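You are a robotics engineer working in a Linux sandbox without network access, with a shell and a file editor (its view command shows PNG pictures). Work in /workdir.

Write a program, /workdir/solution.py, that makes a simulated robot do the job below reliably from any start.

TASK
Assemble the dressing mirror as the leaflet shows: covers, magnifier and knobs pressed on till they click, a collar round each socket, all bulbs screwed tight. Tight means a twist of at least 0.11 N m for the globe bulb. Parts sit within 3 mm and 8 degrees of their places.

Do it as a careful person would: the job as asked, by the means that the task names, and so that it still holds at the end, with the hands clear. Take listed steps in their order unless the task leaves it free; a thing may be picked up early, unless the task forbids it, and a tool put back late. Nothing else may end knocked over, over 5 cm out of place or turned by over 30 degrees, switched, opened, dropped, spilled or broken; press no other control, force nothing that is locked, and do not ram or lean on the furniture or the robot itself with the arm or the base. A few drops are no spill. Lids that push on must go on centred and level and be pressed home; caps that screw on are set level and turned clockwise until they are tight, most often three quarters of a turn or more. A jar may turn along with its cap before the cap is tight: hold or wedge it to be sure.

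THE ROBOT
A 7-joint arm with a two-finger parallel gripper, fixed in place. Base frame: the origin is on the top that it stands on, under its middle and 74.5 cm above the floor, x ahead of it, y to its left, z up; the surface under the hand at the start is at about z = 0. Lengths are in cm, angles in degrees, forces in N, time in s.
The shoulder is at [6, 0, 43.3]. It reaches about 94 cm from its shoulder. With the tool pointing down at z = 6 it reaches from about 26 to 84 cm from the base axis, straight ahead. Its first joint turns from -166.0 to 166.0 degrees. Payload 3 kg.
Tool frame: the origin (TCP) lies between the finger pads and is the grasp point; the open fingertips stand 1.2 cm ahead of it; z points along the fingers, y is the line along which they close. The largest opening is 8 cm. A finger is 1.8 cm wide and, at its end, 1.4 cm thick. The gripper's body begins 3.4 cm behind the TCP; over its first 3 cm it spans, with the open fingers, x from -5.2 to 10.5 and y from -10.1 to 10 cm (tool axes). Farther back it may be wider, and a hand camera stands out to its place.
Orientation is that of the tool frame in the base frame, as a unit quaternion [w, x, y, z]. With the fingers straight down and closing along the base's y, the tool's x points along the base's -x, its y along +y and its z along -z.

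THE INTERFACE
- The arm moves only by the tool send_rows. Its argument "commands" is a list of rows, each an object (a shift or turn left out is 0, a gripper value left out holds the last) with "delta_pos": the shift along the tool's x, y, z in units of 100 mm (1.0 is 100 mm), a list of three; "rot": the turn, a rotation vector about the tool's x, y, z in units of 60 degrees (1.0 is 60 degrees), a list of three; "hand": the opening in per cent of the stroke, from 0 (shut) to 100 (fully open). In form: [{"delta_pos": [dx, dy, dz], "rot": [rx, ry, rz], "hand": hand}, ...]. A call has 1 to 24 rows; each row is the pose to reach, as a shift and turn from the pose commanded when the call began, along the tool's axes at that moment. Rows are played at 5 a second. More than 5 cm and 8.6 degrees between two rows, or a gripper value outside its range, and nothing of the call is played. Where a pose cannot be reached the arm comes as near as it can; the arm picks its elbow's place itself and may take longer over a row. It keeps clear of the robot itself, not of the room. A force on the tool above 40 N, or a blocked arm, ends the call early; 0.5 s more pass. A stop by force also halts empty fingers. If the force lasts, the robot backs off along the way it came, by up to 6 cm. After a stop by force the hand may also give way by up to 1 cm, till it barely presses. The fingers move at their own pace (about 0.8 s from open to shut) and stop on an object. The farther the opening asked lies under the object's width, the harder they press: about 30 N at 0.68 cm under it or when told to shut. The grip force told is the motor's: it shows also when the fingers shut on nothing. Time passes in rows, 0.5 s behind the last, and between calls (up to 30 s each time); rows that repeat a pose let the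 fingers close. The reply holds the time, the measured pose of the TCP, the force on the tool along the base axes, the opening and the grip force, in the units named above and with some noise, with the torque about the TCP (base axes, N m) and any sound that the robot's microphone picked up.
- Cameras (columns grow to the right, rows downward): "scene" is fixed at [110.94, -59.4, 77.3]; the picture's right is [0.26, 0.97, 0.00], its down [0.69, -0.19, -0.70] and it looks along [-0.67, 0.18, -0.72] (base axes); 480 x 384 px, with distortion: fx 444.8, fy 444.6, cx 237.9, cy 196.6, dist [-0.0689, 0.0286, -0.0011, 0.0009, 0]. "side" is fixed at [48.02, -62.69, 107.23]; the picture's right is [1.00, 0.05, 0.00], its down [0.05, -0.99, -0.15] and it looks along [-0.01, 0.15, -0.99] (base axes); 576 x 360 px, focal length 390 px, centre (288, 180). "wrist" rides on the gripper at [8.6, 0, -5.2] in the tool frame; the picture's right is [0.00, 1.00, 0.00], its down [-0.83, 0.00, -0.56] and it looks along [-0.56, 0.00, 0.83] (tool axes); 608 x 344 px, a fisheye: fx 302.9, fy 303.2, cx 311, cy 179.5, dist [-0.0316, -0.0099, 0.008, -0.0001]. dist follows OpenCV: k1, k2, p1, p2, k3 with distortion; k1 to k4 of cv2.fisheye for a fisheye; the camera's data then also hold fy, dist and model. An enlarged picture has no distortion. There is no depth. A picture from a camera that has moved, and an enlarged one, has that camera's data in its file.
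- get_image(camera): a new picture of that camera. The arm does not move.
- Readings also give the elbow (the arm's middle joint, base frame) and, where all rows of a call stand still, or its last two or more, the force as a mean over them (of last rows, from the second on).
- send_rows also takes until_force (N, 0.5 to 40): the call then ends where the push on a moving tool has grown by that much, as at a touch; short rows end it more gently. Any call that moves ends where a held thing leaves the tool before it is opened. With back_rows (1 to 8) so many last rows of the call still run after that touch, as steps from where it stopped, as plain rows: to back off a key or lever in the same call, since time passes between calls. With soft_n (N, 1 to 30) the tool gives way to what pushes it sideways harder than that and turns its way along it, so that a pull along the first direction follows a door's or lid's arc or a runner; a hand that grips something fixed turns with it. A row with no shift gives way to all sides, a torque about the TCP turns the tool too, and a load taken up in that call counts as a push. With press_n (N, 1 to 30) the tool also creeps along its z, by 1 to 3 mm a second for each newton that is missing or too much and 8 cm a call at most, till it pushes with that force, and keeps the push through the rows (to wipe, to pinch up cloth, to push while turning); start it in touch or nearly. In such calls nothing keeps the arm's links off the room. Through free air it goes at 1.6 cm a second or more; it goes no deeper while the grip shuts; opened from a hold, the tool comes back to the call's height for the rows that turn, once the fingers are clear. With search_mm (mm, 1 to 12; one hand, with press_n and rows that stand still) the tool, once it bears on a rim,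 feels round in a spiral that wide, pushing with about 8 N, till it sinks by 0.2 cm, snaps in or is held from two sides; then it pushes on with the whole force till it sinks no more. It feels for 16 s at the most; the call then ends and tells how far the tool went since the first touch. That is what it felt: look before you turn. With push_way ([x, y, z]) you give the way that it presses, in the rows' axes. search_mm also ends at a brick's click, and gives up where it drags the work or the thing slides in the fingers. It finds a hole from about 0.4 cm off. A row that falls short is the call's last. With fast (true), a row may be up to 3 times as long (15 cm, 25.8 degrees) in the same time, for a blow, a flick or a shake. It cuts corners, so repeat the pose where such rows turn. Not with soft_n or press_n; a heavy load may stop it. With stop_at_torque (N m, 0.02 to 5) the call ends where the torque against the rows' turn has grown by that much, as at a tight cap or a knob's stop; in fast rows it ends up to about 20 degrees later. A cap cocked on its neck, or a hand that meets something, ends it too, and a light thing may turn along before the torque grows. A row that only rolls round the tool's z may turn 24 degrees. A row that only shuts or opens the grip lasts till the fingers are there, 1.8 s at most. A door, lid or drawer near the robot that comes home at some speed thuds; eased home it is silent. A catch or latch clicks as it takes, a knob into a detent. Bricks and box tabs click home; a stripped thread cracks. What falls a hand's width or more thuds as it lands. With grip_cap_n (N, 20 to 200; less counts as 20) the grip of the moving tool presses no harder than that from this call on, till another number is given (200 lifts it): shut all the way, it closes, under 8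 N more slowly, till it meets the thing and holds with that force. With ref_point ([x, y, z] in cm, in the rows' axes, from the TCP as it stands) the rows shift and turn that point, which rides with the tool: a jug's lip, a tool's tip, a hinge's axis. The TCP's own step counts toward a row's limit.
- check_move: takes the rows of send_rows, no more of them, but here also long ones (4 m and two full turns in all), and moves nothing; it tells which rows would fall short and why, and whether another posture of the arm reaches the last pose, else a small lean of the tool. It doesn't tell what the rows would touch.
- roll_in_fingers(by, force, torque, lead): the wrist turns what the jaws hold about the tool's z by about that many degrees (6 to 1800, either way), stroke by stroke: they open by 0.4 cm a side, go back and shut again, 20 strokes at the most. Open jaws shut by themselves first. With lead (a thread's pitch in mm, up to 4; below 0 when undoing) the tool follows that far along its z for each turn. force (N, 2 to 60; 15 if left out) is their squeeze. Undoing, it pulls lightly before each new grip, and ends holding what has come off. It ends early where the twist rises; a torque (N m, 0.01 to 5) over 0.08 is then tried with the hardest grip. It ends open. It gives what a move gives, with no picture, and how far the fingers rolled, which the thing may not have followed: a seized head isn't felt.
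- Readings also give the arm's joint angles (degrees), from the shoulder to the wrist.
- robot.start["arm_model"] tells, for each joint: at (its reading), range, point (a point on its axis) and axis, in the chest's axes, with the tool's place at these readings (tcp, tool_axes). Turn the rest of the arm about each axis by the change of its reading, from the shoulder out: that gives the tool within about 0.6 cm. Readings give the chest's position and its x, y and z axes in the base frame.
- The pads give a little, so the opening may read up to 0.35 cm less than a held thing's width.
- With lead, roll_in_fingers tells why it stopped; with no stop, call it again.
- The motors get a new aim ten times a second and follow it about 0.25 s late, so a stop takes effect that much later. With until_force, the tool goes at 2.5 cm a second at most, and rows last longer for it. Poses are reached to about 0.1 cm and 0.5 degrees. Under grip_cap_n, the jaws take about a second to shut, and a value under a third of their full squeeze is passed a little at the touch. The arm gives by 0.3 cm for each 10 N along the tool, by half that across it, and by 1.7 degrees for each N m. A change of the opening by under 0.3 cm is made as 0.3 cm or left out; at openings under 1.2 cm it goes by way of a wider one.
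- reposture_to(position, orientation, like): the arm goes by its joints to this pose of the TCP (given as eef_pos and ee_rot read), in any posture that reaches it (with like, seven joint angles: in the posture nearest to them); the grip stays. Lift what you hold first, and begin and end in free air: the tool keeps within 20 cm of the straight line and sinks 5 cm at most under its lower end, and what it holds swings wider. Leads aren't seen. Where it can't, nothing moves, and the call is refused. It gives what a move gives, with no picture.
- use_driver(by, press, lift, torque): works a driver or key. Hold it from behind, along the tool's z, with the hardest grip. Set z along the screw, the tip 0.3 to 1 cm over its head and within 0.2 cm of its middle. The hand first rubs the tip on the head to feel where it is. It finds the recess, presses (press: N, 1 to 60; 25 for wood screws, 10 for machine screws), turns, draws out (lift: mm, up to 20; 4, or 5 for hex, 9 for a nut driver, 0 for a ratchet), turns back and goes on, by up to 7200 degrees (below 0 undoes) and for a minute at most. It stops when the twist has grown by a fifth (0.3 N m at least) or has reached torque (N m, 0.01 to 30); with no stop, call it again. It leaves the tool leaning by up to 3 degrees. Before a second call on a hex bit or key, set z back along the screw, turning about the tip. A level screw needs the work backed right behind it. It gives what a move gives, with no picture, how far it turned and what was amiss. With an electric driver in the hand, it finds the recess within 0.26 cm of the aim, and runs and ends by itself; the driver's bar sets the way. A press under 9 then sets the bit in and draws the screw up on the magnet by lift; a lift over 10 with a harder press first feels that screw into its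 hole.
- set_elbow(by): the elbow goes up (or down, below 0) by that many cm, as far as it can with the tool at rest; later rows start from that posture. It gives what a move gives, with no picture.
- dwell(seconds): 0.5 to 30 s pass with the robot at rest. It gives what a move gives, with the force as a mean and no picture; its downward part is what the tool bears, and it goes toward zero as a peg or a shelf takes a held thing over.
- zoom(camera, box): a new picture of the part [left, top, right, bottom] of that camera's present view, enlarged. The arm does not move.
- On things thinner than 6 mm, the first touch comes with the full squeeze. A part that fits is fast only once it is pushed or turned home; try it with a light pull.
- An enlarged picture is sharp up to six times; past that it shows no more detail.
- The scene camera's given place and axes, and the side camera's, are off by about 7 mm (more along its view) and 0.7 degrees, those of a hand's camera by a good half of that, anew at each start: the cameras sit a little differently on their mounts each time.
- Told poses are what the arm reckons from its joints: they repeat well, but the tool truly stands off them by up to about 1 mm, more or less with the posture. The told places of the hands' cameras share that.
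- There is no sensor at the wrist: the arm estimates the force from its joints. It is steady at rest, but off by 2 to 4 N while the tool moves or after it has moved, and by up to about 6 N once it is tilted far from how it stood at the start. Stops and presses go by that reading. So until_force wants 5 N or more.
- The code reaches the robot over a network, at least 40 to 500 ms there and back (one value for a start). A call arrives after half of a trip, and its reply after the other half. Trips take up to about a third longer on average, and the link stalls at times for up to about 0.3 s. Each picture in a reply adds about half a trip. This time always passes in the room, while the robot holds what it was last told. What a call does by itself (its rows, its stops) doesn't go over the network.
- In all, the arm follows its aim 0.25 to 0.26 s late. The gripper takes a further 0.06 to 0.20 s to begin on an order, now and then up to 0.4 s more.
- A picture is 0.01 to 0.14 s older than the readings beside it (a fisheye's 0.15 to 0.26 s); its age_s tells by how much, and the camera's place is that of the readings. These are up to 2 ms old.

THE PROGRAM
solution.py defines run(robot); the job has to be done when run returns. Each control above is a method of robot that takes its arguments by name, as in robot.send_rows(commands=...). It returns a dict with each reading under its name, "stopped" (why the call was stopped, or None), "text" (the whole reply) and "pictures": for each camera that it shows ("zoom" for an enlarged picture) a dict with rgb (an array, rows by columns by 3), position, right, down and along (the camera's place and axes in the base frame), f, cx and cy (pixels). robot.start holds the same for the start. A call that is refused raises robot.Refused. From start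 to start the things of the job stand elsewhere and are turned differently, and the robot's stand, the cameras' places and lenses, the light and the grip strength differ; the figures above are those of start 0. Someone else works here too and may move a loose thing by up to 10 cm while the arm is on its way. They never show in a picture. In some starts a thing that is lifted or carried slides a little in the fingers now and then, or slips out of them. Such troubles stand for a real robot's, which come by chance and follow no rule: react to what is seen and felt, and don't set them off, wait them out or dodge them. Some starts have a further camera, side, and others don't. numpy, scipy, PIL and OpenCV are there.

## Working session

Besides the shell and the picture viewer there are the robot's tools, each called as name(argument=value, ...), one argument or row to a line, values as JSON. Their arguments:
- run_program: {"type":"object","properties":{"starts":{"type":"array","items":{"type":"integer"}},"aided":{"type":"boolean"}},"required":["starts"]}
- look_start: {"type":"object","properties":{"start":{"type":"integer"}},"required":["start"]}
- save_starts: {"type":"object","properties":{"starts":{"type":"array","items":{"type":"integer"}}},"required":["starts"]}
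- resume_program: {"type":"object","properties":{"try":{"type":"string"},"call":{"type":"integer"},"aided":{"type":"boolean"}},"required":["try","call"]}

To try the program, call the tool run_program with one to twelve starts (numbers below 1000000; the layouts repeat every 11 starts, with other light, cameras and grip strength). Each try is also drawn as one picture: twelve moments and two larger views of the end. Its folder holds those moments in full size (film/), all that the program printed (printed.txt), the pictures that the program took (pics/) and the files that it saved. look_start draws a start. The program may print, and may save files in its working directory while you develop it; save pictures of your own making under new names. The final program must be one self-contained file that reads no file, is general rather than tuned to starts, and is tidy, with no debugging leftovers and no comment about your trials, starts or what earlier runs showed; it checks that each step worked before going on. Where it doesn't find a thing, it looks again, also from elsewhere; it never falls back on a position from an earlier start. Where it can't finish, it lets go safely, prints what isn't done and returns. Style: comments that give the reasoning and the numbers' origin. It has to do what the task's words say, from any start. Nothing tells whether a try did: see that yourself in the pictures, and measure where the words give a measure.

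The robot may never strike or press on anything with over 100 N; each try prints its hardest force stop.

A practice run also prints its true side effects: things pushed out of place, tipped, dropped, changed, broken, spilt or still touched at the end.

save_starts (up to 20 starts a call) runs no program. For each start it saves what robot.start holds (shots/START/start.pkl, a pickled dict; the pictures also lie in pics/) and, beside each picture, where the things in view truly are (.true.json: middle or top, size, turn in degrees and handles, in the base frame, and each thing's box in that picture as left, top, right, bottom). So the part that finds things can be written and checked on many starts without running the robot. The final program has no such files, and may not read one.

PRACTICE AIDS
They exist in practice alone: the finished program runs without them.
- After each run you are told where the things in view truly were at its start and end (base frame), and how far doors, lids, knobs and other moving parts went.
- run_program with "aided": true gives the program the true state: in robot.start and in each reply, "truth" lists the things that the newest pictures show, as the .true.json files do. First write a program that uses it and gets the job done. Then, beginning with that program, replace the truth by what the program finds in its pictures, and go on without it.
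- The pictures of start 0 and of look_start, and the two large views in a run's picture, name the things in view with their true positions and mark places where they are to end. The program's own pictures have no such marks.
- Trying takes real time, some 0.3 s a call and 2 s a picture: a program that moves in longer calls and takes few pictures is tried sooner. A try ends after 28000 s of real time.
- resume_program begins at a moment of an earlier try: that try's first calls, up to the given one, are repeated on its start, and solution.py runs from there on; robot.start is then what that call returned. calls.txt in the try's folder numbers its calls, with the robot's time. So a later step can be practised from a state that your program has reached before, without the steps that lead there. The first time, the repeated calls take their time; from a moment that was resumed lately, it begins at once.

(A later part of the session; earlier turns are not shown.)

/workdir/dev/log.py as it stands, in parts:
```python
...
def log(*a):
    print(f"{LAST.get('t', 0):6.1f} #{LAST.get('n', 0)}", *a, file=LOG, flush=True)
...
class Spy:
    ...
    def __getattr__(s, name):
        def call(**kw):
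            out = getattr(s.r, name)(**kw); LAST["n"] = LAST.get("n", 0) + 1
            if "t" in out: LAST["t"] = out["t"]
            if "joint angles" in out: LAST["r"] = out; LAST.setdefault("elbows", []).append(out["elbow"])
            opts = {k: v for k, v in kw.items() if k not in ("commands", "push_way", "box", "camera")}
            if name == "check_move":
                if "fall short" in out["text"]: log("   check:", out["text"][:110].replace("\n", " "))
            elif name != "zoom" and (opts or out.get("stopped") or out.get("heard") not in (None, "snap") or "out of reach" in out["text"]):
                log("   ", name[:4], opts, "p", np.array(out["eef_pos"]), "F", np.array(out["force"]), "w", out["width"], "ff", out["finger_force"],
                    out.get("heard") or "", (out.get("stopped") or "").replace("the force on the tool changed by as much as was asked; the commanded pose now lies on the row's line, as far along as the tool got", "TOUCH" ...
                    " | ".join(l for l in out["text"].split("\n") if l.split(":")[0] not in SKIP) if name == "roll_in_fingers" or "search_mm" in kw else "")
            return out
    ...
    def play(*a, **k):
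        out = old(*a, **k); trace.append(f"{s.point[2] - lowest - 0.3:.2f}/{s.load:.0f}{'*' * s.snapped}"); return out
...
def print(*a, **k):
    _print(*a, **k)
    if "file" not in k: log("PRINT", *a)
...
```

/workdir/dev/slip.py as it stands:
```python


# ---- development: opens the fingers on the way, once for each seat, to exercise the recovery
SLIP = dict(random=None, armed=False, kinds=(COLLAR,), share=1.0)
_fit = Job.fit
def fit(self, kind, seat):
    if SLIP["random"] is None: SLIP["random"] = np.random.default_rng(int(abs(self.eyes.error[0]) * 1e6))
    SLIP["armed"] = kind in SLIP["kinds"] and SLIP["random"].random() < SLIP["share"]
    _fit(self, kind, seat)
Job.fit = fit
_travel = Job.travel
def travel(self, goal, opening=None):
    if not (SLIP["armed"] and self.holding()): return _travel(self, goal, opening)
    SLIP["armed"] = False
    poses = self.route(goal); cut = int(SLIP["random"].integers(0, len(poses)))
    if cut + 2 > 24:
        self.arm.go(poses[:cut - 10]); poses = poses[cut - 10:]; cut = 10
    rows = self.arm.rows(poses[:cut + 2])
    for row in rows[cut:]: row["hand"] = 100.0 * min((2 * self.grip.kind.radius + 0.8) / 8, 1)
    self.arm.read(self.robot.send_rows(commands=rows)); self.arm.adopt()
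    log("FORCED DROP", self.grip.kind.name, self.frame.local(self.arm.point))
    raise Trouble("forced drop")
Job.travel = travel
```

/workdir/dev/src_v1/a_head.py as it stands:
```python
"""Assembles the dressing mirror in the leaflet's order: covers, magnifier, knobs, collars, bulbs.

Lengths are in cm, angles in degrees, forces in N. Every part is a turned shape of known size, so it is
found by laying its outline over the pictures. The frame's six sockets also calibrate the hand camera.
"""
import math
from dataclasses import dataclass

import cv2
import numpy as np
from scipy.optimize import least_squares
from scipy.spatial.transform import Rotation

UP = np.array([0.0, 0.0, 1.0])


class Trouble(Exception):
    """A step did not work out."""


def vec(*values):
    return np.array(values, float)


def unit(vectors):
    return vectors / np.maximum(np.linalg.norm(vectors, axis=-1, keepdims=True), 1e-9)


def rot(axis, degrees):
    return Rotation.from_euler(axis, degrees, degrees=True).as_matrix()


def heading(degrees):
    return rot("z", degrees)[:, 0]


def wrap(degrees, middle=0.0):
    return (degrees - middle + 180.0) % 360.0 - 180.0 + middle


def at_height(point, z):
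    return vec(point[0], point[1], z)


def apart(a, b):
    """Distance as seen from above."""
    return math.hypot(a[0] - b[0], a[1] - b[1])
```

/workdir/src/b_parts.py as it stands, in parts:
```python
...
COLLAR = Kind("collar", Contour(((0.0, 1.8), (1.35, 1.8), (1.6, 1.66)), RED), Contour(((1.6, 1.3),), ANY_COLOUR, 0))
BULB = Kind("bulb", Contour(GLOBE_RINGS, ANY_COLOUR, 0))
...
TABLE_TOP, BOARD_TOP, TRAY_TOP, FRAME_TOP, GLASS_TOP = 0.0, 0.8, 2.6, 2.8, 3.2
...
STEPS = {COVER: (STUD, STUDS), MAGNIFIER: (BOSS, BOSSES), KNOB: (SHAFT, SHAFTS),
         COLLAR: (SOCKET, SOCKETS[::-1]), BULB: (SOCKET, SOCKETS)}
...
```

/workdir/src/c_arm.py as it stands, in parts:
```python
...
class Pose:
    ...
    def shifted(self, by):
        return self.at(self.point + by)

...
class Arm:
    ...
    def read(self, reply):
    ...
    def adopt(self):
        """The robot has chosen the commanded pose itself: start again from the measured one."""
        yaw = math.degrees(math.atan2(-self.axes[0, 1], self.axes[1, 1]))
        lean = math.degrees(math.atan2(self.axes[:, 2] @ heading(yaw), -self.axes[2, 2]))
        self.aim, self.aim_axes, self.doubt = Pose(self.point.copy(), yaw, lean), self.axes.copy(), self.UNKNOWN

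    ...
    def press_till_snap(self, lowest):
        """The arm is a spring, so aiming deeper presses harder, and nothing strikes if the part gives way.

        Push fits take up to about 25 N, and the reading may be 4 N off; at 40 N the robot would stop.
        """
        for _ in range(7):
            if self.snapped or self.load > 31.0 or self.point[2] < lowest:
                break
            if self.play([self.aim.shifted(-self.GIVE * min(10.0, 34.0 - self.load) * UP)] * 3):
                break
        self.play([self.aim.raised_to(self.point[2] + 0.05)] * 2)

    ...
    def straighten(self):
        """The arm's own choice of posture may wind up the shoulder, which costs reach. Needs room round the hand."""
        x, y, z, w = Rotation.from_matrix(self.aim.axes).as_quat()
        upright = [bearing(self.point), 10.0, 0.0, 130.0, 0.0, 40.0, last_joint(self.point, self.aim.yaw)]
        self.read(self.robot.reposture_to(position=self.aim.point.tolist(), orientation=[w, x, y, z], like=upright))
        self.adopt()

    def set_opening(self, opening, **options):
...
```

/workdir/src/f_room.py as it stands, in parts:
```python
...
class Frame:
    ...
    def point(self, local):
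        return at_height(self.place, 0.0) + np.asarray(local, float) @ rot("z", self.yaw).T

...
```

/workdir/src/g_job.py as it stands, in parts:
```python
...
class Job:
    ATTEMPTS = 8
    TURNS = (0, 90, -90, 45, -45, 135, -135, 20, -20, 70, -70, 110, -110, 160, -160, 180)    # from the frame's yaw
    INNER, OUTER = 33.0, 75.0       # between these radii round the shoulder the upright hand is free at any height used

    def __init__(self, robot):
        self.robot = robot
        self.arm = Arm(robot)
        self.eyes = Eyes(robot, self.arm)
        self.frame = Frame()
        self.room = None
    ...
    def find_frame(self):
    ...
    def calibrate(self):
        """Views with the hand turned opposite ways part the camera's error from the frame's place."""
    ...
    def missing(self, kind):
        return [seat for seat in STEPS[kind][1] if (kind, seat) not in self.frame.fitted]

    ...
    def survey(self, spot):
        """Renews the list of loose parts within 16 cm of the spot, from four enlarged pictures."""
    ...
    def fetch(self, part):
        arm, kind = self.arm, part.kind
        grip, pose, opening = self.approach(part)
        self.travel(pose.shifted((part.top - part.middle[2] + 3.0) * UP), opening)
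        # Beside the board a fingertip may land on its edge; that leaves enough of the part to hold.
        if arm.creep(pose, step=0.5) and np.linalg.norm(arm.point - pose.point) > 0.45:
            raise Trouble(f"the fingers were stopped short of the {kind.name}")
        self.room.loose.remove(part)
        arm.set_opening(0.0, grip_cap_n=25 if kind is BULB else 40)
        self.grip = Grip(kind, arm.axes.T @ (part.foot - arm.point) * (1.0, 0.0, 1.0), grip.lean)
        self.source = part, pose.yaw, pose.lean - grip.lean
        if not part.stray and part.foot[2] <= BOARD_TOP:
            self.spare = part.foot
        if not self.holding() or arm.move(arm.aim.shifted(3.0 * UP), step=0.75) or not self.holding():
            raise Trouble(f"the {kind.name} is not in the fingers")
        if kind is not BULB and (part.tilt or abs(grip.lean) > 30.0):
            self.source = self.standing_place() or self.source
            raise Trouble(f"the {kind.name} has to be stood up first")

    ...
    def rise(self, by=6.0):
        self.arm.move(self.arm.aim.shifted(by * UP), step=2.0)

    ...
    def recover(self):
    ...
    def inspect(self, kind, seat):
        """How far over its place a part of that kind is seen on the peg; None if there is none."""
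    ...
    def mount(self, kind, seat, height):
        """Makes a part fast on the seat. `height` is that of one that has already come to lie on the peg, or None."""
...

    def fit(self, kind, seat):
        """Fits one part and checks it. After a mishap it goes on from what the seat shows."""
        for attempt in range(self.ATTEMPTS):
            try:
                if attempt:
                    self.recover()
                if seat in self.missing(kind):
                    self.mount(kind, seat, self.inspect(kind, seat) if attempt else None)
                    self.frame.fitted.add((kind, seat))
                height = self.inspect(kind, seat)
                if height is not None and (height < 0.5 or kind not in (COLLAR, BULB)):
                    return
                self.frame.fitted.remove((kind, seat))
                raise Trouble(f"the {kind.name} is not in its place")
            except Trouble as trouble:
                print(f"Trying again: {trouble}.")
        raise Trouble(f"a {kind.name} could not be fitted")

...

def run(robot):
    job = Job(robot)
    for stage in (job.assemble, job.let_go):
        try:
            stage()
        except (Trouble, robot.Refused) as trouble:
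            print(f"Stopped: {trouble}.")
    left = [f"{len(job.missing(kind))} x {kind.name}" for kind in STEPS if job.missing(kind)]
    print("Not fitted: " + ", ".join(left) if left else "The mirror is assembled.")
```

View /workdir/runs/021_start7/film.png

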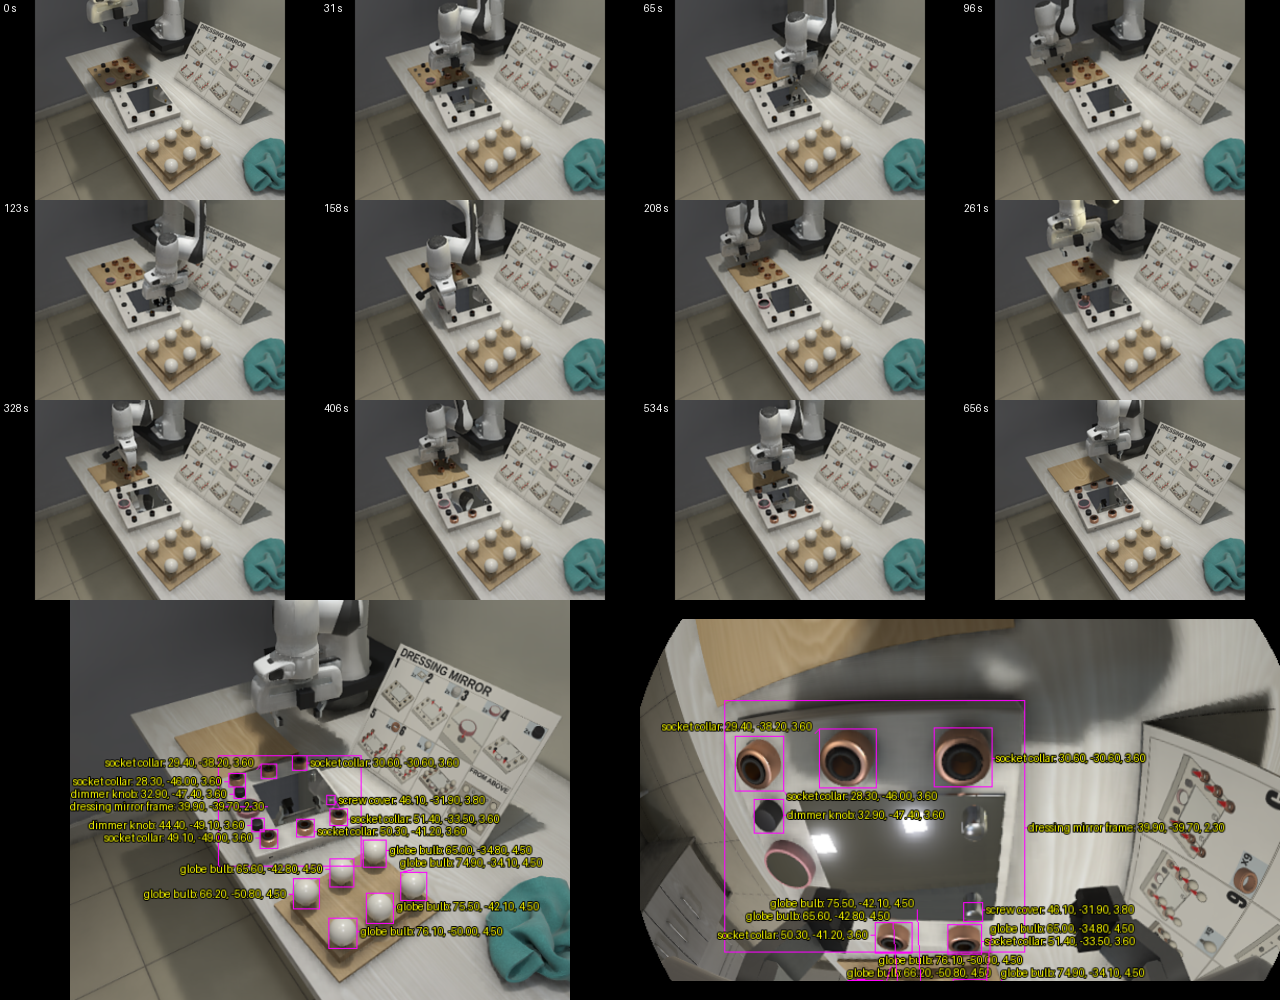

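```bash
cd /workdir && python3 - <<'E'
import re
def sub(path, old, new):
    s = open(path).read(); assert s.count(old) == 1, (path, old, s.count(old)); open(path, "w").write(s.replace(old, new))
sub("src/c_arm.py", """        for _ in range(7):
            if self.snapped or self.load > 31.0 or self.point[2] < lowest:
                break
            if self.play([self.aim.shifted(-self.GIVE * min(10.0, 34.0 - self.load) * UP)] * 3):
                break
""", """        for _ in range(10):
            if self.snapped or self.load > 30.0 or self.point[2] < lowest:
                break
            more = np.clip((30.0 - self.load) / 2, 4.0, 10.0)
            if self.play([self.aim.shifted(-self.GIVE * more * UP)] * 3):
                break
""")
sub("src/c_arm.py", """        self.read(self.robot.reposture_to(position=self.aim.point.tolist(), orientation=[w, x, y, z], like=upright))
        self.adopt()
""", """        with suppress(self.robot.Refused):      # then nothing has moved, and the posture has to do
            self.read(self.robot.reposture_to(position=self.aim.point.tolist(), orientation=[w, x, y, z], like=upright))
            self.adopt()
""")
sub("src/a_head.py", "import math\n", "import math\nfrom contextlib import suppress\n")
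sub("src/g_job.py", "        if not part.stray and part.foot[2] <= BOARD_TOP:\n", "        if self.spare is None or not part.stray and part.foot[2] <= BOARD_TOP:\n")
s = open("src/g_job.py").read()
a = s.index("    def fit(self, kind, seat):"); b = s.index("def run(robot):")
s = s[:a] + '''    def fit(self, kind, seat, again):
        """Fits one part and checks it. After a mishap it goes on from what the seat shows."""
        if again:
            self.recover()
        if seat in self.missing(kind):
            self.mount(kind, seat, self.inspect(kind, seat) if again else None)
            self.frame.fitted.add((kind, seat))
        height = self.inspect(kind, seat)
        if height is None or height >= 0.5 and kind in (COLLAR, BULB):
            self.frame.fitted.remove((kind, seat))
            raise Trouble(f"the {kind.name} is not in its place")

    def get_bearings(self, again):
        if again:
            self.rise()
        self.find_frame()
        self.calibrate()
        for x in (28.0, -28.0):     # the bulbs' tray lies off one end of the frame, the small parts off the other
            self.survey(self.frame.point((x, 0.0, 0.0)))

    def persist(self, attempts, step, *arguments):
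        """Runs the step till it works, telling it whether it has failed before."""
        for attempt in range(attempts):
            try:
                return step(*arguments, again=attempt > 0)
            except (Trouble, self.robot.Refused) as trouble:
                if attempt == attempts - 1:
                    raise
                print(f"Trying again: {trouble}.")

    def assemble(self):
        self.persist(3, self.get_bearings)
        for kind in STEPS:
            for seat in self.missing(kind):
                self.persist(10, self.fit, kind, seat)


''' + s[b:]
s = s.replace("    ATTEMPTS = 8\n", "")
open("src/g_job.py", "w").write(s)

sub("dev/slip.py", "def fit(self, kind, seat):", "def fit(self, kind, seat, again):")
sub("dev/slip.py", '''    SLIP["armed"] = kind in SLIP["kinds"] and SLIP["random"].random() < SLIP["share"]
    _fit(self, kind, seat)''', '''    if not again: SLIP["armed"] = kind in SLIP["kinds"] and SLIP["random"].random() < SLIP["share"]
    _fit(self, kind, seat, again)''')
sub("dev/log.py", '''            opts = {k''', '''            if "joint angles" in out and out["elbow"][2] < 52: log("   LOW ELBOW", name, np.array(out["elbow"]), "p", np.array(out["eef_pos"]), np.round(out["joint angles"]))
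            opts = {k''')
E
cat dev/onlybulb.py
cat > dev/nobulb.py <<'E'
_fit_nb = Job.fit
Job.fit = lambda s, kind, seat, again: None if kind is BULB else _fit_nb(s, kind, seat, again)
E
cat > dev/onlybulb.py <<'E'
_fit_ob = Job.fit
Job.fit = lambda s, kind, seat, again: _fit_ob(s, kind, seat, again) if kind is BULB else None
E
cat > dev/slipbulb.py <<'E'
SLIP.update(kinds=(BULB,), share=0.4)
E
./build.sh dev/log.py dev/slip.py dev/slipbulb.py dev/onlybulb.py
```

```text
_fit_ob = Job.fit
Job.fit = lambda s, kind, seat: _fit_ob(s, kind, seat) if kind is BULB else None
1457 solution.py
```

run_program(
  starts=[0,2,5],
  aided=true,
)

```text
start 0: the program ran to its end; ended at 860 s after 205 calls; force stops 0; side effects: none; picture: runs/022_start0/film.png
truly, at the start (base frame, cm): dressing mirror frame middle [43.2, -38.5, 2.3], turned 0.0 degrees; socket collar middle [8.5, -36.3, 1.6], turned 0.0 degrees; socket collar middle [16.0, -36.3, 1.6], turned 0.0 degrees; socket collar middle [23.5, -36.3, 1.6], turned 0.0 degrees; socket collar middle [8.5, -29.7, 1.6], turned 0.0 degrees; socket collar middle [16.0, -29.7, 1.6], turned 0.0 degrees; socket collar middle [23.5, -29.7, 1.6], turned 0.0 degrees; globe bulb middle [65.5, -45.9, 4.5], turned -13.0 degrees; globe bulb middle [75.2, -48.0, 4.5], turned -13.0 degrees; globe bulb middle [67.2, -38.1, 4.5], turned -13.0 degrees; globe bulb middle [77.0, -40.2, 4.5], turned -13.0 degrees; globe bulb middle [68.9, -30.3, 4.5], turned -13.0 degrees; globe bulb middle [78.7, -32.4, 4.5], turned -13.0 degrees; dimmer knob middle [7.0, -42.7, 1.6], turned 0.0 degrees; dimmer knob middle [12.5, -42.7, 1.6], turned 0.0 degrees; screw cover middle [9.0, -48.0, 1.4], turned 0.0 degrees
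truly, at the end (base frame, cm): dressing mirror frame middle [43.2, -38.4, 2.3], turned 0.0 degrees; socket collar middle [8.5, -36.3, 1.6], turned 0.0 degrees; socket collar middle [16.0, -36.3, 1.6], turned 0.0 degrees; socket collar middle [23.5, -36.3, 1.6], turned 0.0 degrees; socket collar middle [8.5, -29.7, 1.6], turned 0.0 degrees; socket collar middle [16.0, -29.7, 1.6], turned 0.0 degrees; globe bulb middle [32.7, -46.3, 6.5], turned -12.0 degrees; globe bulb middle [53.7, -46.1, 6.5], turned 8.0 degrees; globe bulb middle [32.7, -38.5, 6.5], turned -11.0 degrees; globe bulb middle [53.7, -38.3, 6.5], turned 19.0 degrees; globe bulb middle [32.6, -30.7, 6.5], turned -12.0 degrees; globe bulb middle [53.6, -30.5, 6.5], turned 15.0 degrees; dimmer knob middle [7.0, -42.7, 1.6], turned 0.0 degrees; dimmer knob middle [12.5, -42.7, 1.6], turned 0.0 degrees; screw cover middle [9.0, -48.0, 1.4], turned 0.0 degrees; screw cover middle [14.5, -48.0, 1.4], turned 0.0 degrees
Trying again: forced drop.
Not fitted: 2 x cover, 1 x magnifier, 2 x knob, 6 x collar
real 816

start 2: the program ran to its end; ended at 1350 s after 580 calls; force stops 0; side effects: none; picture: runs/022_start2/film.png
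truly, at the start (base frame, cm): dressing mirror frame middle [38.9, -40.3, 2.3], turned 0.0 degrees; socket collar middle [3.5, -36.3, 1.6], turned 0.0 degrees; socket collar middle [11.0, -36.3, 1.6], turned 0.0 degrees; socket collar middle [18.5, -36.3, 1.6], turned 0.0 degrees; socket collar middle [3.5, -29.7, 1.6], turned 0.0 degrees; socket collar middle [11.0, -29.7, 1.6], turned 0.0 degrees; socket collar middle [18.5, -29.7, 1.6], turned 0.0 degrees; globe bulb middle [66.3, -45.4, 4.5], turned -9.0 degrees; globe bulb middle [76.2, -47.0, 4.5], turned -9.0 degrees; globe bulb middle [67.6, -37.5, 4.5], turned -9.0 degrees; globe bulb middle [77.5, -39.1, 4.5], turned -9.0 degrees; globe bulb middle [68.9, -29.6, 4.5], turned -9.0 degrees; globe bulb middle [78.8, -31.2, 4.5], turned -9.0 degrees; dimmer knob middle [2.0, -42.7, 1.6], turned 0.0 degrees; dimmer knob middle [7.5, -42.7, 1.6], turned 0.0 degrees; screw cover middle [4.0, -48.0, 1.4], turned 0.0 degrees
truly, at the end (base frame, cm): dressing mirror frame middle [38.8, -40.3, 2.3], turned 0.0 degrees; socket collar middle [3.5, -36.3, 1.6], turned 0.0 degrees; socket collar middle [11.0, -36.3, 1.6], turned 0.0 degrees; socket collar middle [18.5, -36.3, 1.6], turned 0.0 degrees; socket collar middle [3.5, -29.7, 1.6], turned 0.0 degrees; socket collar middle [11.0, -29.7, 1.6], turned 0.0 degrees; socket collar middle [18.5, -29.7, 1.6], turned 0.0 degrees; globe bulb middle [28.3, -48.2, 6.5], turned -7.0 degrees; globe bulb middle [76.1, -47.0, 4.5], turned -21.0 degrees; globe bulb middle [28.3, -40.4, 6.5], turned -6.0 degrees; globe bulb middle [46.5, -36.9, 4.7], turned -72.0 degrees; globe bulb middle [28.2, -32.6, 6.5], turned -8.0 degrees; globe bulb middle [49.2, -32.5, 6.5],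 turned 11.0 degrees; dimmer knob middle [2.0, -42.7, 1.6], turned 0.0 degrees; dimmer knob middle [7.5, -42.7, 1.6], turned 0.0 degrees; screw cover middle [4.0, -48.0, 1.4], turned 0.0 degrees
Trying again: forced drop.
Trying again: forced drop.
Trying again: the frame is not where it was.
Trying again: the frame is not where it was.
Trying again: the frame is not where it was.
Trying again: the frame is not where it was.
Trying again: the frame is not where it was.
Trying again: the frame is not where it was.
Trying again: the frame is not where it was.
Trying again: the frame is not where it was.
Stopped: the frame is not where it was.
Not fitted: 2 x cover, 1 x magnifier, 2 x knob, 6 x collar, 2 x bulb
real 1364

start 5: the program ran to its end; ended at 896 s after 233 calls; force stops 0; side effects: none; picture: runs/022_start5/film.png
truly, at the start (base frame, cm): dressing mirror frame middle [44.9, -38.5, 2.3], turned 2.0 degrees; socket collar middle [8.3, -37.8, 1.6], turned 3.0 degrees; socket collar middle [15.8, -37.5, 1.6], turned 3.0 degrees; socket collar middle [23.3, -37.2, 1.6], turned 3.0 degrees; socket collar middle [8.0, -31.2, 1.6], turned 3.0 degrees; socket collar middle [15.5, -30.9, 1.6], turned 3.0 degrees; socket collar middle [23.0, -30.6, 1.6], turned 3.0 degrees; globe bulb middle [66.7, -47.6, 4.5], turned 3.0 degrees; globe bulb middle [76.7, -47.0, 4.5], turned 3.0 degrees; globe bulb middle [66.2, -39.6, 4.5], turned 3.0 degrees; globe bulb middle [76.2, -39.0, 4.5], turned 3.0 degrees; globe bulb middle [65.8, -31.6, 4.5], turned 3.0 degrees; globe bulb middle [75.8, -31.0, 4.5], turned 3.0 degrees; dimmer knob middle [7.1, -44.3, 1.6], turned 3.0 degrees; dimmer knob middle [12.6, -44.0, 1.6], turned 3.0 degrees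; screw cover middle [9.3, -49.5, 1.4], turned 3.0 degrees
truly, at the end (base frame, cm): dressing mirror frame middle [44.5, -38.1, 2.3], turned 3.0 degrees; socket collar middle [8.3, -37.8, 1.6], turned 3.0 degrees; socket collar middle [15.8, -37.5, 1.6], turned 3.0 degrees; socket collar middle [23.3, -37.2, 1.6], turned 3.0 degrees; socket collar middle [8.0, -31.2, 1.6], turned 3.0 degrees; socket collar middle [15.5, -30.9, 1.6], turned 3.0 degrees; socket collar middle [23.0, -30.6, 1.6], turned 3.0 degrees; globe bulb middle [54.6, -29.8, 6.5], turned 7.0 degrees; globe bulb middle [55.4, -45.3, 6.5], turned 43.0 degrees; globe bulb middle [34.1, -38.6, 6.5], turned 5.0 degrees; globe bulb middle [55.0, -37.5, 6.5], turned 39.0 degrees; globe bulb middle [33.7, -30.8, 6.5], turned 6.0 degrees; globe bulb middle [34.4, -46.4, 6.5], turned 6.0 degrees; dimmer knob middle [7.1, -44.3, 1.6], turned 3.0 degrees; dimmer knob middle [12.6, -44.0, 1.6], turned 3.0 degrees; screw cover middle [9.3, -49.5, 1.4], turned 3.0 degrees
Trying again: forced drop.
Trying again: forced drop.
Not fitted: 2 x cover, 1 x magnifier, 2 x knob, 6 x collar
real 864
```

```bash
cd /workdir && n=$(grep -n FORCED runs/022_start2/log.txt | tail -1 | cut -d: -f1); sed -n "$((n-8)),$((n+48))p" runs/022_start2/log.txt | cut -c1-230; grep -h -E "FORCED|examine|hunt|LOW|elbow y" runs/022_start{0,5}/log.txt | cut -c1-200
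```

```text
 687.6 #188 PLAN bulb r 81.9 lean 15 turn -29 grip 15 [1.42 0.   5.07] 5.7
 690.7 #189    LOW ELBOW send_rows [ 35.   -14.81  45.61] p [ 77.79 -39.46  11.14] [-26.  71.  -5.  56.   7.  38.  -3.]
 693.9 #190    LOW ELBOW send_rows [ 34.8  -15.    40.19] p [ 77.84 -39.54   6.02] [-26.  81.  -5.  46.   7.  38.  -3.]
 693.9 #190     send {'until_force': 7.0} p [ 77.84 -39.54   6.02] F [-3.3  1.1 -0.8] w 5.77 ff 0.0    
 695.5 #191    LOW ELBOW send_rows [ 34.8  -15.    40.19] p [ 77.84 -39.54   6.04] [-26.  81.  -5.  46.   7.  38.  -3.]
 695.5 #191     send {'grip_cap_n': 25} p [ 77.84 -39.54   6.04] F [-3.2  1.1 -0.6] w 4.37 ff 24.5    
 697.3 #192    LOW ELBOW send_rows [ 35.01 -14.9   43.51] p [ 77.83 -39.51   9.01] [-26.  75.  -5.  53.   7.  38.  -3.]
 697.3 #192 held [1.45 0.   5.04] joints [-26.  75.  -5.  53.   7.  38.  -3.]
 701.1 #194 FORCED DROP bulb [10.53 -0.01 12.59]
 701.1 #194 PRINT Trying again: forced drop.
 706.5 #202 hunt bulb []
 706.5 #202 survey [ 49.32 -40.38] mag53 col68 col68 col66 col64 col62 col46 kno71 kno55 cov48 cov46 bul41
 715.2 #204 adjust [ 38.84 -40.33   0.38] 3 
 715.2 #205 seated bulb [-0.05  0.04  0.38] 0.04
 719.9 #211 hunt bulb []
 719.9 #211 survey [ 68.9  -50.14] mag53 col68 col68 col66 col64 col62 col46 kno71 kno55 cov48 cov46 bul45
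 728.5 #217 hunt bulb []
 728.5 #217 survey [ 68.77 -30.14] mag53 col68 col68 col66 col64 col62 col46 kno71 kno55 cov48 cov46 bul45
 728.5 #218    check: would fall short: row 10, 11, 12, 13 (row 10: the arm is stretched; short by 0.7 cm and 1.0 degrees; no clear 
 728.5 #219    check: would fall short: row 10, 11, 12, 13 (row 10: the arm is stretched; short by 0.8 cm and 1.0 degrees; no clear 
 728.5 #220    check: would fall short: row 11, 12, 13, 14 (row 11: the arm is stretched; short by 0.8 cm and 1.0 degrees; no clear 
 728.5 #221    check: would fall short: row 11 (row 11: the arm is stretched; short by 0.8 cm and 0.0 degrees; another posture of th
 728.5 #222    check: would fall short: row 11 (row 11: the arm is stretched; short by 1.0 cm and 0.0 degrees; another posture of th
 728.5 #223    check: would fall short: row 12 (row 12: the arm is stretched; short by 1.0 cm and 0.0 degrees; another posture of th
 728.5 #224 PLAN bulb r 84.7 lean 33 turn -34 grip 33 [3.   0.   4.65] 5.7
 738.4 #226 close bulb [ 76.36 -47.29   0.8 ] 0.4 moved [ 0.02 -0.15  0.  ]
 738.4 #227    check: would fall short: row 6, 7, 8, 9 (row 6: the arm is stretched; short by 0.8 cm and 1.0 degrees; no clear postu
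 738.4 #228    check: would fall short: row 7, 8, 9, 10 (row 7: the arm is stretched; short by 0.9 cm and 1.0 degrees; no clear post
 738.4 #229    check: would fall short: row 7, 8, 9, 10 (row 7: the arm is stretched; short by 0.9 cm and 1.0 degrees; no clear post
 738.4 #230    check: would fall short: row 7 (row 7: the arm is stretched; short by 1.0 cm and 0.0 degrees; another posture of the 
 738.4 #231    check: would fall short: row 8 (row 8: the arm is stretched; short by 1.2 cm and 0.0 degrees; another posture of the 
 738.4 #232    check: would fall short: row 8 (row 8: the arm is stretched; short by 1.2 cm and 0.0 degrees; another posture of the 
 738.4 #233 PLAN bulb r 84.8 lean 33 turn -34 grip 33 [3.   0.   4.65] 5.7
 744.8 #234    LOW ELBOW send_rows [ 33.6 -17.4  44.5] p [ 76.33 -47.31  11.41] [-32.  73.  -3.  60.   8.  13.  -5.]
 748.0 #235    LOW ELBOW send_rows [ 33.31 -17.4   39.  ] p [ 76.35 -47.3    6.35] [-32.  83.  -3.  50.   8.  14.  -4.]
 748.0 #235     send {'until_force': 7.0} p [ 76.35 -47.3    6.35] F [-2.1 -0.2 -0.6] w 5.75 ff 0.0    
 749.6 #236    LOW ELBOW send_rows [ 33.31 -17.4   39.  ] p [ 76.35 -47.3    6.36] [-32.  83.  -3.  50.   8.  14.  -4.]
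 749.6 #236     send {'grip_cap_n': 25} p [ 76.35 -47.3    6.36] F [-2.3 -0.6 -0.6] w 4.34 ff 23.3    
 751.4 #237    LOW ELBOW send_rows [ 33.6 -17.5  42.5] p [ 76.33 -47.3    9.36] [-32.  77.  -3.  57.   8.  13.  -4.]
 751.4 #237 held [3.04 0.   4.65] joints [-32.  77.  -3.  57.   8.  13.  -4.]
 755.2 #240 adjust [ 38.84 -40.33   0.38] 1 
 759.3 #243 search 0.28 [ 38.84 -40.33   2.  ]
 759.3 #243 PRINT Trying again: the frame is not where it was.
 765.7 #244    LOW ELBOW send_rows [ 33.8  -17.11  43.9 ] p [ 76.36 -47.26  10.88] [-30.  74.  -5.  59.  11.  13.  -6.]
 765.7 #245 grip [ 0.07 -0.03 -0.31  0.48 -0.43] [0.34 0.44] SLID
 768.9 #246    LOW ELBOW send_rows [ 33.8 -17.1  42.9] p [ 76.55 -47.43  10.17] [-30.  76.  -5.  57.  11.  13.  -6.]
 772.7 #247    LOW ELBOW send_rows [ 33.41 -17.11  38.41] p [ 76.6  -47.43   6.37] [-31.  84.  -5.  48.  11.  14.  -5.]
 772.7 #247     send {'until_force': 7.0} p [ 76.6  -47.43   6.37] F [-1.2 -1.5  1.7] w 4.34 ff 22.9  stopped in row 15: TOUCH  
 773.9 #248    LOW ELBOW send_rows [ 33.41 -17.11  38.41] p [ 76.6  -47.42   6.35] [-31.  84.  -5.  48.  11.  14.  -5.]
 775.5 #249    LOW ELBOW send_rows [ 33.81 -16.99  44.91] p [ 76.55 -47.41  12.36] [-30.  72.  -5.  61.  11.  14.  -6.]
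 779.2 #251 adjust [ 38.81 -40.41   0.43] 3 
 779.2 #252 seated bulb [-0.22  0.03 -0.67] 0.06
 783.8 #258 hunt bulb [(array([ 76.77, -47.31,   6.  ]), 0.41, 0)]
 783.8 #258 survey [ 68.88 -50.18] mag53 col68 col68 col66 col64 col62 col46 kno71 kno55 cov48 cov46 bul41?
 792.6 #264 hunt bulb [(array([ 76.77, -47.31,   6.  ]), 0.41, 0)]
 792.6 #264 survey [ 68.73 -30.19] mag53 col68 col68 col66 col64 col62 col46 kno71 kno55 cov48 cov46 bul41?
 807.7 #270 examine bulb [ 76.6  -47.32   1.02] fit 0.53 tilt 0 moved [-0.17 -0.01  0.22]
 191.3 #60    LOW ELBOW send_rows [ 33.  -17.   50.2] p [ 67.16 -38.16   5.86] [-32.  63.   0.  76.  -0.  41. -32.]
 193.1 #61    LOW ELBOW send_rows [ 33.  -17.   50.2] p [ 67.17 -38.15   5.88] [-32.  63.   0.  76.  -0.  41. -32.]
 314.7 #83    LOW ELBOW send_rows [ 31.2  -19.49  50.41] p [ 65.4  -45.99  10.94] [-38.  63.   0.  68.  -0.  50. -38.]
 318.0 #84    LOW ELBOW send_rows [ 31.69 -19.89  46.49] p [ 65.41 -45.94   5.9 ] [-38.  70.   0.  63.  -0.  48. -38.]
 319.6 #85    LOW ELBOW send_rows [ 31.69 -19.89  46.49] p [ 65.42 -45.94   5.92] [-38.  70.   0.  63.  -0.  48. -38.]
 321.5 #86    LOW ELBOW send_rows [ 31.39 -19.69  48.91] p [ 65.42 -45.92   8.87] [-38.  65.   0.  66.  -0.  48. -38.]
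 432.7 #106    LOW ELBOW send_rows [ 33.8  -16.21  48.8 ] p [ 78.61 -32.54  11.18] [-34.  66.  13.  68. -19.  33.  10.]
 436.1 #107    LOW ELBOW send_rows [ 34.5  -15.99  44.4 ] p [ 78.66 -32.56   6.02] [-32.  74.  12.  61. -19.  32.   9.]
 437.8 #108    LOW ELBOW send_rows [ 34.5  -15.99  44.4 ] p [ 78.65 -32.57   6.02] [-32.  74.  12.  61. -19.  32.   9.]
 439.8 #109    LOW ELBOW send_rows [ 34.21 -16.09  47.12] p [ 78.58 -32.56   9.01] [-33.  69.  12.  66. -19.  32.   9.]
 559.8 #129    LOW ELBOW send_rows [ 34.61 -15.51  46.4 ] p [ 76.95 -40.31  11.2 ] [-28.  70.  -3.  59.   4.  36.  -2.]
 563.1 #130    LOW ELBOW send_rows [ 34.59 -15.7   41.3 ] p [ 76.95 -40.4    6.04] [-28.  79.  -3.  50.   4.  36.  -2.]
 564.9 #131    LOW ELBOW send_rows [ 34.49 -15.68  41.2 ] p [ 76.97 -40.39   6.06] [-28.  79.  -3.  50.   4.  36.  -2.]
 566.8 #132    LOW ELBOW send_rows [ 34.61 -15.71  44.3 ] p [ 76.94 -40.42   9.07] [-28.  74.  -3.  55.   4.  36.  -2.]
 691.3 #158    LOW ELBOW send_rows [ 33.5  -17.7   44.21] p [ 75.15 -48.23  11.28] [-31.  74.  -6.  55.   9.  26.  -4.]
 694.6 #159    LOW ELBOW send_rows [ 33.01 -17.7   38.51] p [ 75.18 -48.15   6.21] [-32.  84.  -6.  44.   9.  27.  -3.]
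 696.3 #160    LOW ELBOW send_rows [ 33.01 -17.7   38.51] p [ 75.2  -48.14   6.23] [-32.  84.  -6.  44.   9.  27.  -3.]
 698.3 #161    LOW ELBOW send_rows [ 33.4  -17.7   41.98] p [ 75.24 -48.18   9.23] [-31.  78.  -6.  52.   9.  26.  -4.]
 700.1 #163    LOW ELBOW send_rows [ 33.5  -17.61  43.62] p [ 75.3  -48.16  10.86] [-31.  75.  -6.  54.   9.  26.  -4.]
 700.1 #163 FORCED DROP bulb [32.19 -9.84 10.86]
 701.3 #164    LOW ELBOW send_rows [ 33.49 -17.7   43.59] p [ 75.26 -48.18  10.79] [-31.  75.  -6.  54.   9.  26.  -4.]
 703.0 #165    LOW ELBOW send_rows [ 33.11 -17.31  48.7 ] p [ 75.2  -48.21  16.79] [-31.  66.  -6.  62.   9.  28.  -5.]
 704.4 #166    LOW ELBOW send_rows [ 33.2  -17.2   48.69] p [ 75.33 -48.12  16.86] [-31.  66.  -6.  62.   9.  28.  -4.]
 727.7 #181 examine bulb [ 75.09 -48.17   0.76] fit 0.53 tilt 0 moved [ 0.01 -0.02 -0.04]
 737.7 #186    LOW ELBOW send_rows [ 33.6  -17.49  44.19] p [ 75.11 -48.22  11.23] [-31.  74.  -7.  56.  12.  26.  -6.]
 741.0 #187    LOW ELBOW send_rows [ 33.1  -17.62  38.62] p [ 75.15 -48.18   6.23] [-31.  84.  -7.  45.  11.  26.  -5.]
 742.7 #188    LOW ELBOW send_rows [ 33.1  -17.62  38.62] p [ 75.11 -48.19   6.18] [-31.  84.  -7.  45.  11.  26.  -5.]
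 744.7 #189    LOW ELBOW send_rows [ 33.52 -17.61  42.2 ] p [ 75.09 -48.14   9.14] [-31.  77.  -7.  52.  12.  26.  -5.]
 859.6 #205 elbow y max [35.09 -1.32 75.9 ] min [  3.5  -26.01  38.51]
 185.6 #59    LOW ELBOW send_rows [ 33.71 -15.9   50.01] p [ 66.38 -39.49   5.88] [-28.  64.  -6.  76.   9.  42. -40.]
 187.2 #60    LOW ELBOW send_rows [ 33.71 -15.9   50.01] p [ 66.39 -39.49   5.89] [-28.  64.  -6.  76.   9.  42. -40.]
 299.1 #82    LOW ELBOW send_rows [ 35.41 -13.11  48.6 ] p [ 75.82 -30.91  10.97] [-24.  66.   0.  62.   0.  53. -26.]
 302.4 #83    LOW ELBOW send_rows [ 35.79 -13.28  44.31] p [ 75.88 -30.9    5.88] [-24.  74.   0.  55.   0.  51. -26.]
 304.1 #84    LOW ELBOW send_rows [ 35.88 -13.2   44.5 ] p [ 75.89 -30.92   5.9 ] [-24.  73.   0.  56.  -0.  51. -26.]
 305.9 #85    LOW ELBOW send_rows [ 35.69 -13.1   47.  ] p [ 75.9  -30.92   8.84] [-24.  69.   0.  60.  -0.  51. -26.]
 308.0 #87    LOW ELBOW send_rows [ 34.42 -14.09  50.91] p [ 72.88 -33.26  10.77] [-26.  62.  -0.  70.   0.  48. -29.]
 308.0 #87 FORCED DROP bulb [28.11  4.22 10.77]
 309.0 #88    LOW ELBOW send_rows [ 34.51 -14.2   50.81] p [ 72.9  -33.4   10.75] [-26.  62.  -0.  70.   0.  48. -28.]
 335.5 #105 examine bulb [ 75.85 -30.91   0.88] fit 0.62 tilt 0 moved [-0.04 -0.01  0.08]
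 342.6 #107    LOW ELBOW send_rows [ 35.49 -12.9   48.79] p [ 75.86 -30.92  11.04] [-23.  66.  -1.  62.   1.  52. -26.]
 345.9 #108    LOW ELBOW send_rows [ 35.89 -13.09  44.62] p [ 75.85 -30.88   5.96] [-24.  73.  -1.  56.   1.  51. -26.]
 347.7 #109    LOW ELBOW send_rows [ 35.89 -13.09  44.62] p [ 75.85 -30.88   5.96] [-24.  73.  -1.  56.   1.  51. -26.]
 349.5 #110    LOW ELBOW send_rows [ 35.7  -13.01  47.21] p [ 75.86 -30.9    9.  ] [-24.  68.  -1.  60.   1.  51. -26.]
 459.6 #130    LOW ELBOW send_rows [ 29.4  -22.39  46.9 ] p [ 66.8  -47.43  10.98] [-48.  70.  18.  57. -20.  56. -32.]
 462.8 #131    LOW ELBOW send_rows [ 30.1  -21.99  42.3 ] p [ 66.85 -47.46   5.78] [-46.  78.  16.  50. -20.  55. -33.]
 464.6 #132    LOW ELBOW send_rows [ 30.1  -21.99  42.49] p [ 66.86 -47.51   5.84] [-46.  77.  16.  50. -20.  54. -33.]
 466.5 #133    LOW ELBOW send_rows [ 29.79 -22.32  45.21] p [ 66.83 -47.57   8.8 ] [-47.  73.  17.  55. -20.  55. -32.]
 585.0 #153    LOW ELBOW send_rows [ 34.51 -15.2   48.  ] p [ 76.41 -39.01  11.21] [-28.  67.  -2.  64.   4.  34.  -2.]
 588.2 #154    LOW ELBOW send_rows [ 34.78 -15.39  43.4 ] p [ 76.42 -39.02   6.01] [-28.  75.  -2.  57.   4.  33.  -2.]
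 589.9 #155    LOW ELBOW send_rows [ 34.78 -15.39  43.4 ] p [ 76.42 -39.02   6.03] [-28.  75.  -2.  57.   4.  33.  -2.]
 591.7 #156    LOW ELBOW send_rows [ 34.71 -15.3   46.3 ] p [ 76.38 -39.01   9.03] [-28.  70.  -2.  62.   4.  33.  -2.]
 593.3 #158    LOW ELBOW send_rows [ 34.59 -15.19  47.71] p [ 76.42 -39.    10.77] [-28.  68.  -2.  64.   4.  34.  -2.]
 593.3 #158 FORCED DROP bulb [31.5  -1.76 10.77]
 594.9 #159    LOW ELBOW send_rows [ 34.59 -15.19  47.71] p [ 76.41 -39.01  10.76] [-28.  68.  -2.  64.   4.  34.  -2.]
 596.5 #160    LOW ELBOW send_rows [ 33.81 -14.7   51.91] p [ 76.45 -39.03  16.72] [-27.  60.  -2.  68.   4.  36.  -2.]
 617.7 #175 examine bulb [ 76.3  -38.9    0.86] fit 0.61 tilt 0 moved [-0.07 -0.02  0.06]
 625.8 #177    LOW ELBOW send_rows [ 34.81 -14.59  48.1 ] p [ 76.38 -38.96  11.26] [-26.  67.  -5.  65.   7.  34.  -3.]
 629.1 #178    LOW ELBOW send_rows [ 34.98 -14.92  43.7 ] p [ 76.42 -38.94   6.16] [-26.  75.  -4.  58.   7.  32.  -3.]
 630.8 #179    LOW ELBOW send_rows [ 35.  -14.9  43.6] p [ 76.42 -38.92   6.14] [-26.  75.  -4.  58.   7.  32.  -3.]
 632.6 #180    LOW ELBOW send_rows [ 34.99 -14.8   46.4 ] p [ 76.34 -38.95   9.11] [-26.  70.  -5.  62.   7.  33.  -3.]
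 774.4 #214    LOW ELBOW send_rows [ 33.79 -17.09  44.09] p [ 76.75 -46.97  11.34] [-30.  74.  -4.  59.  10.  14.  -5.]
 777.7 #215    LOW ELBOW send_rows [ 33.4  -17.11  38.41] p [ 76.84 -46.98   6.31] [-31.  84.  -5.  48.   9.  16.  -4.]
 779.3 #216    LOW ELBOW send_rows [ 33.42 -17.1   38.29] p [ 76.83 -46.98   6.29] [-31.  84.  -5.  48.   9.  16.  -4.]
 781.1 #217    LOW ELBOW send_rows [ 33.81 -17.1   42.09] p [ 76.82 -46.95   9.33] [-30.  78.  -4.  55.   9.  15.  -5.]
 895.8 #233 elbow y max [35.89 -1.29 75.88] min [  4.4  -28.61  38.29]
```

View /workdir/runs/022_start2/film.png

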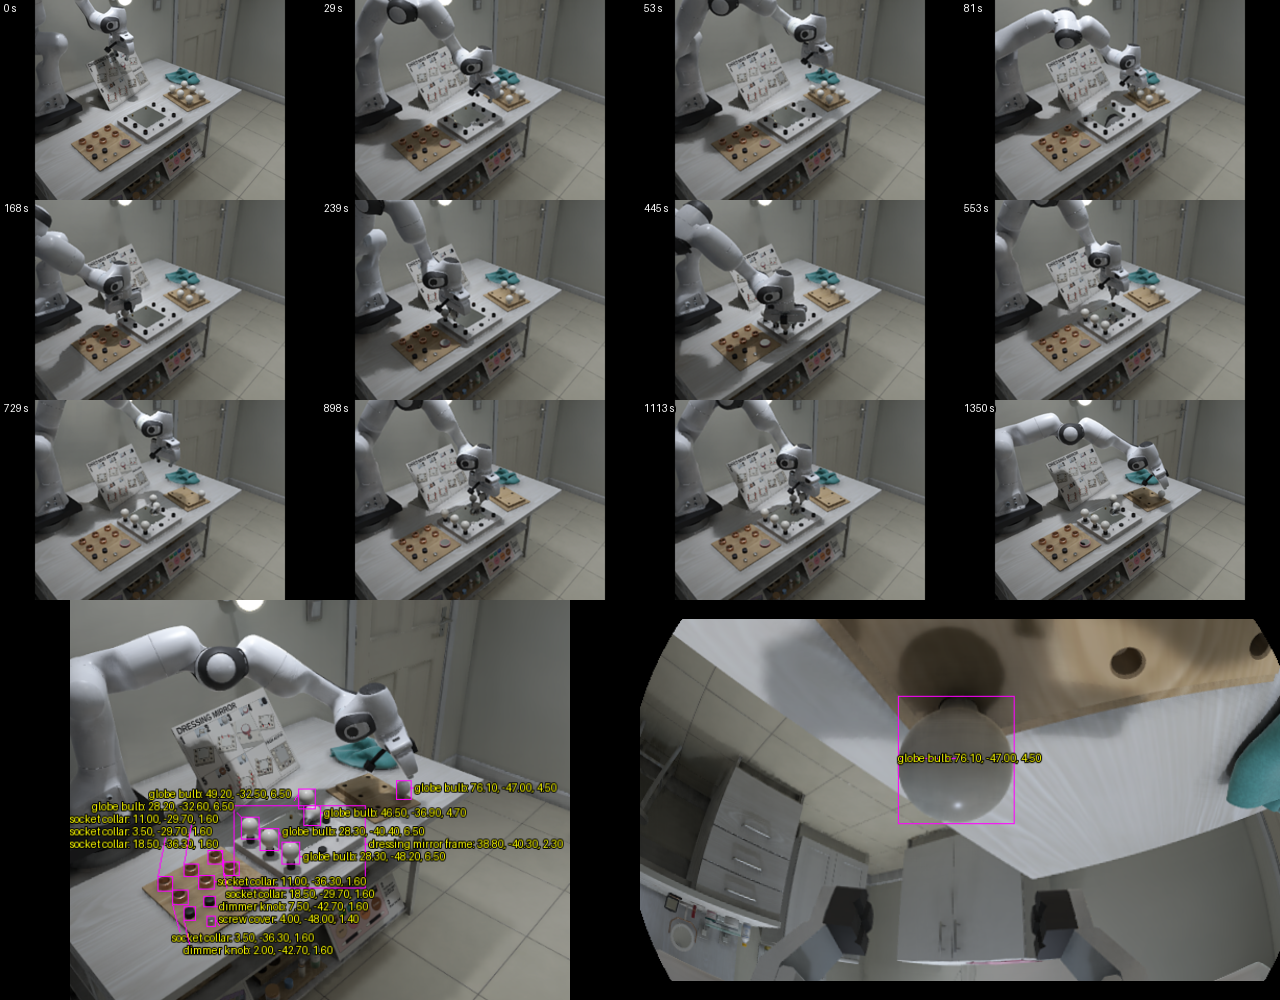

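```bash
cd /workdir && for r in runs/016_* runs/022_*; do echo $r; awk '/ held /{h=1} / adjust /{printf "%s%s ", $NF, (h? "h":""); h=0}' $r/log.txt | cut -c1-220; echo; done; ls runs | tr '\n' ' '
```

```text
runs/016_start12
9 0.22] 0.23] 7h 7 4h 3 5h 5 5h 6 3h 5h 4h 4 5h 4 3h 3 3h 5 4h 5 5h 3 6h 5 3h 6 2h 4 5h 5 2h 3 2h 3 

runs/016_start14
9 0.39] ] 7h 6 4h 5 5h 4 5h 6 3h 5 4h 4 4h 4 3h 4 6h 6h 3h 6 4h 5 5h 4 6h 9 3h 7 2h 5 5h 5 4h 4 2h 3 

runs/016_start18
9 -0.04] -0.03] 7h 6 4h 3 5h 5h 5h 6 3h 5 4h 4 4h 4 3h 5 3h 6 4h 4 5h 5 6h 8 3h 7 2h 6 6h 5 3h 2 4 2h 3 

runs/016_start21
9 ] 0.08] 8 7h 7 4h 3h 5h 5 5h 7 3h 5 4h 4 5h 5 3h 5 3h 6 4h 4 5h 3 6h 9 3h 8 3h 4 5h 5 3h 5 2h 3 

runs/022_start0
4 -0.22] 0.04] 4h 9 2h 9 4h 3 6h 5 5h 5 4h 4h 4 

runs/022_start2
9 -0.19] -0.19] 4h 8 4h 7 4h 7 4h 0h 5 0 5 4 4h 3h 1h 3 1h 4 1h 4 1h 4 1h 4 1h 4 1h 4 1h 4 1h 

runs/022_start5
7 0.13] 0.16] 4h 9 2h 8 6h 3h 3 6h 6 4h 4h 4 3h 5 

002_start9 003_start9 004_start9 005_start9 006_start9 007_start9 008_start9 009_start6 009_start8 010_start0 010_start1 010_start10 010_start2 010_start3 010_start4 010_start5 010_start6 010_start7 010_start8 011_start0 011_start3 012_start0 012_start3 012_start4 012_start7 013_start0 013_start3 013_start6 013_start7 014_start11 014_start12 014_start13 014_start14 014_start15 014_start16 014_start17 014_start18 014_start19 014_start20 014_start21 015_start0 015_start3 015_start6 015_start9 016_start12 016_start14 016_start18 016_start21 017_start0 017_start3 017_start6 017_start9 018_start0 018_start3 018_start6 018_start9 019_start0 020_start0 020_start3 020_start4 020_start6 020_start7 020_start9 021_start0 021_start3 021_start4 021_start7 022_start0 022_start2 022_start5 
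```

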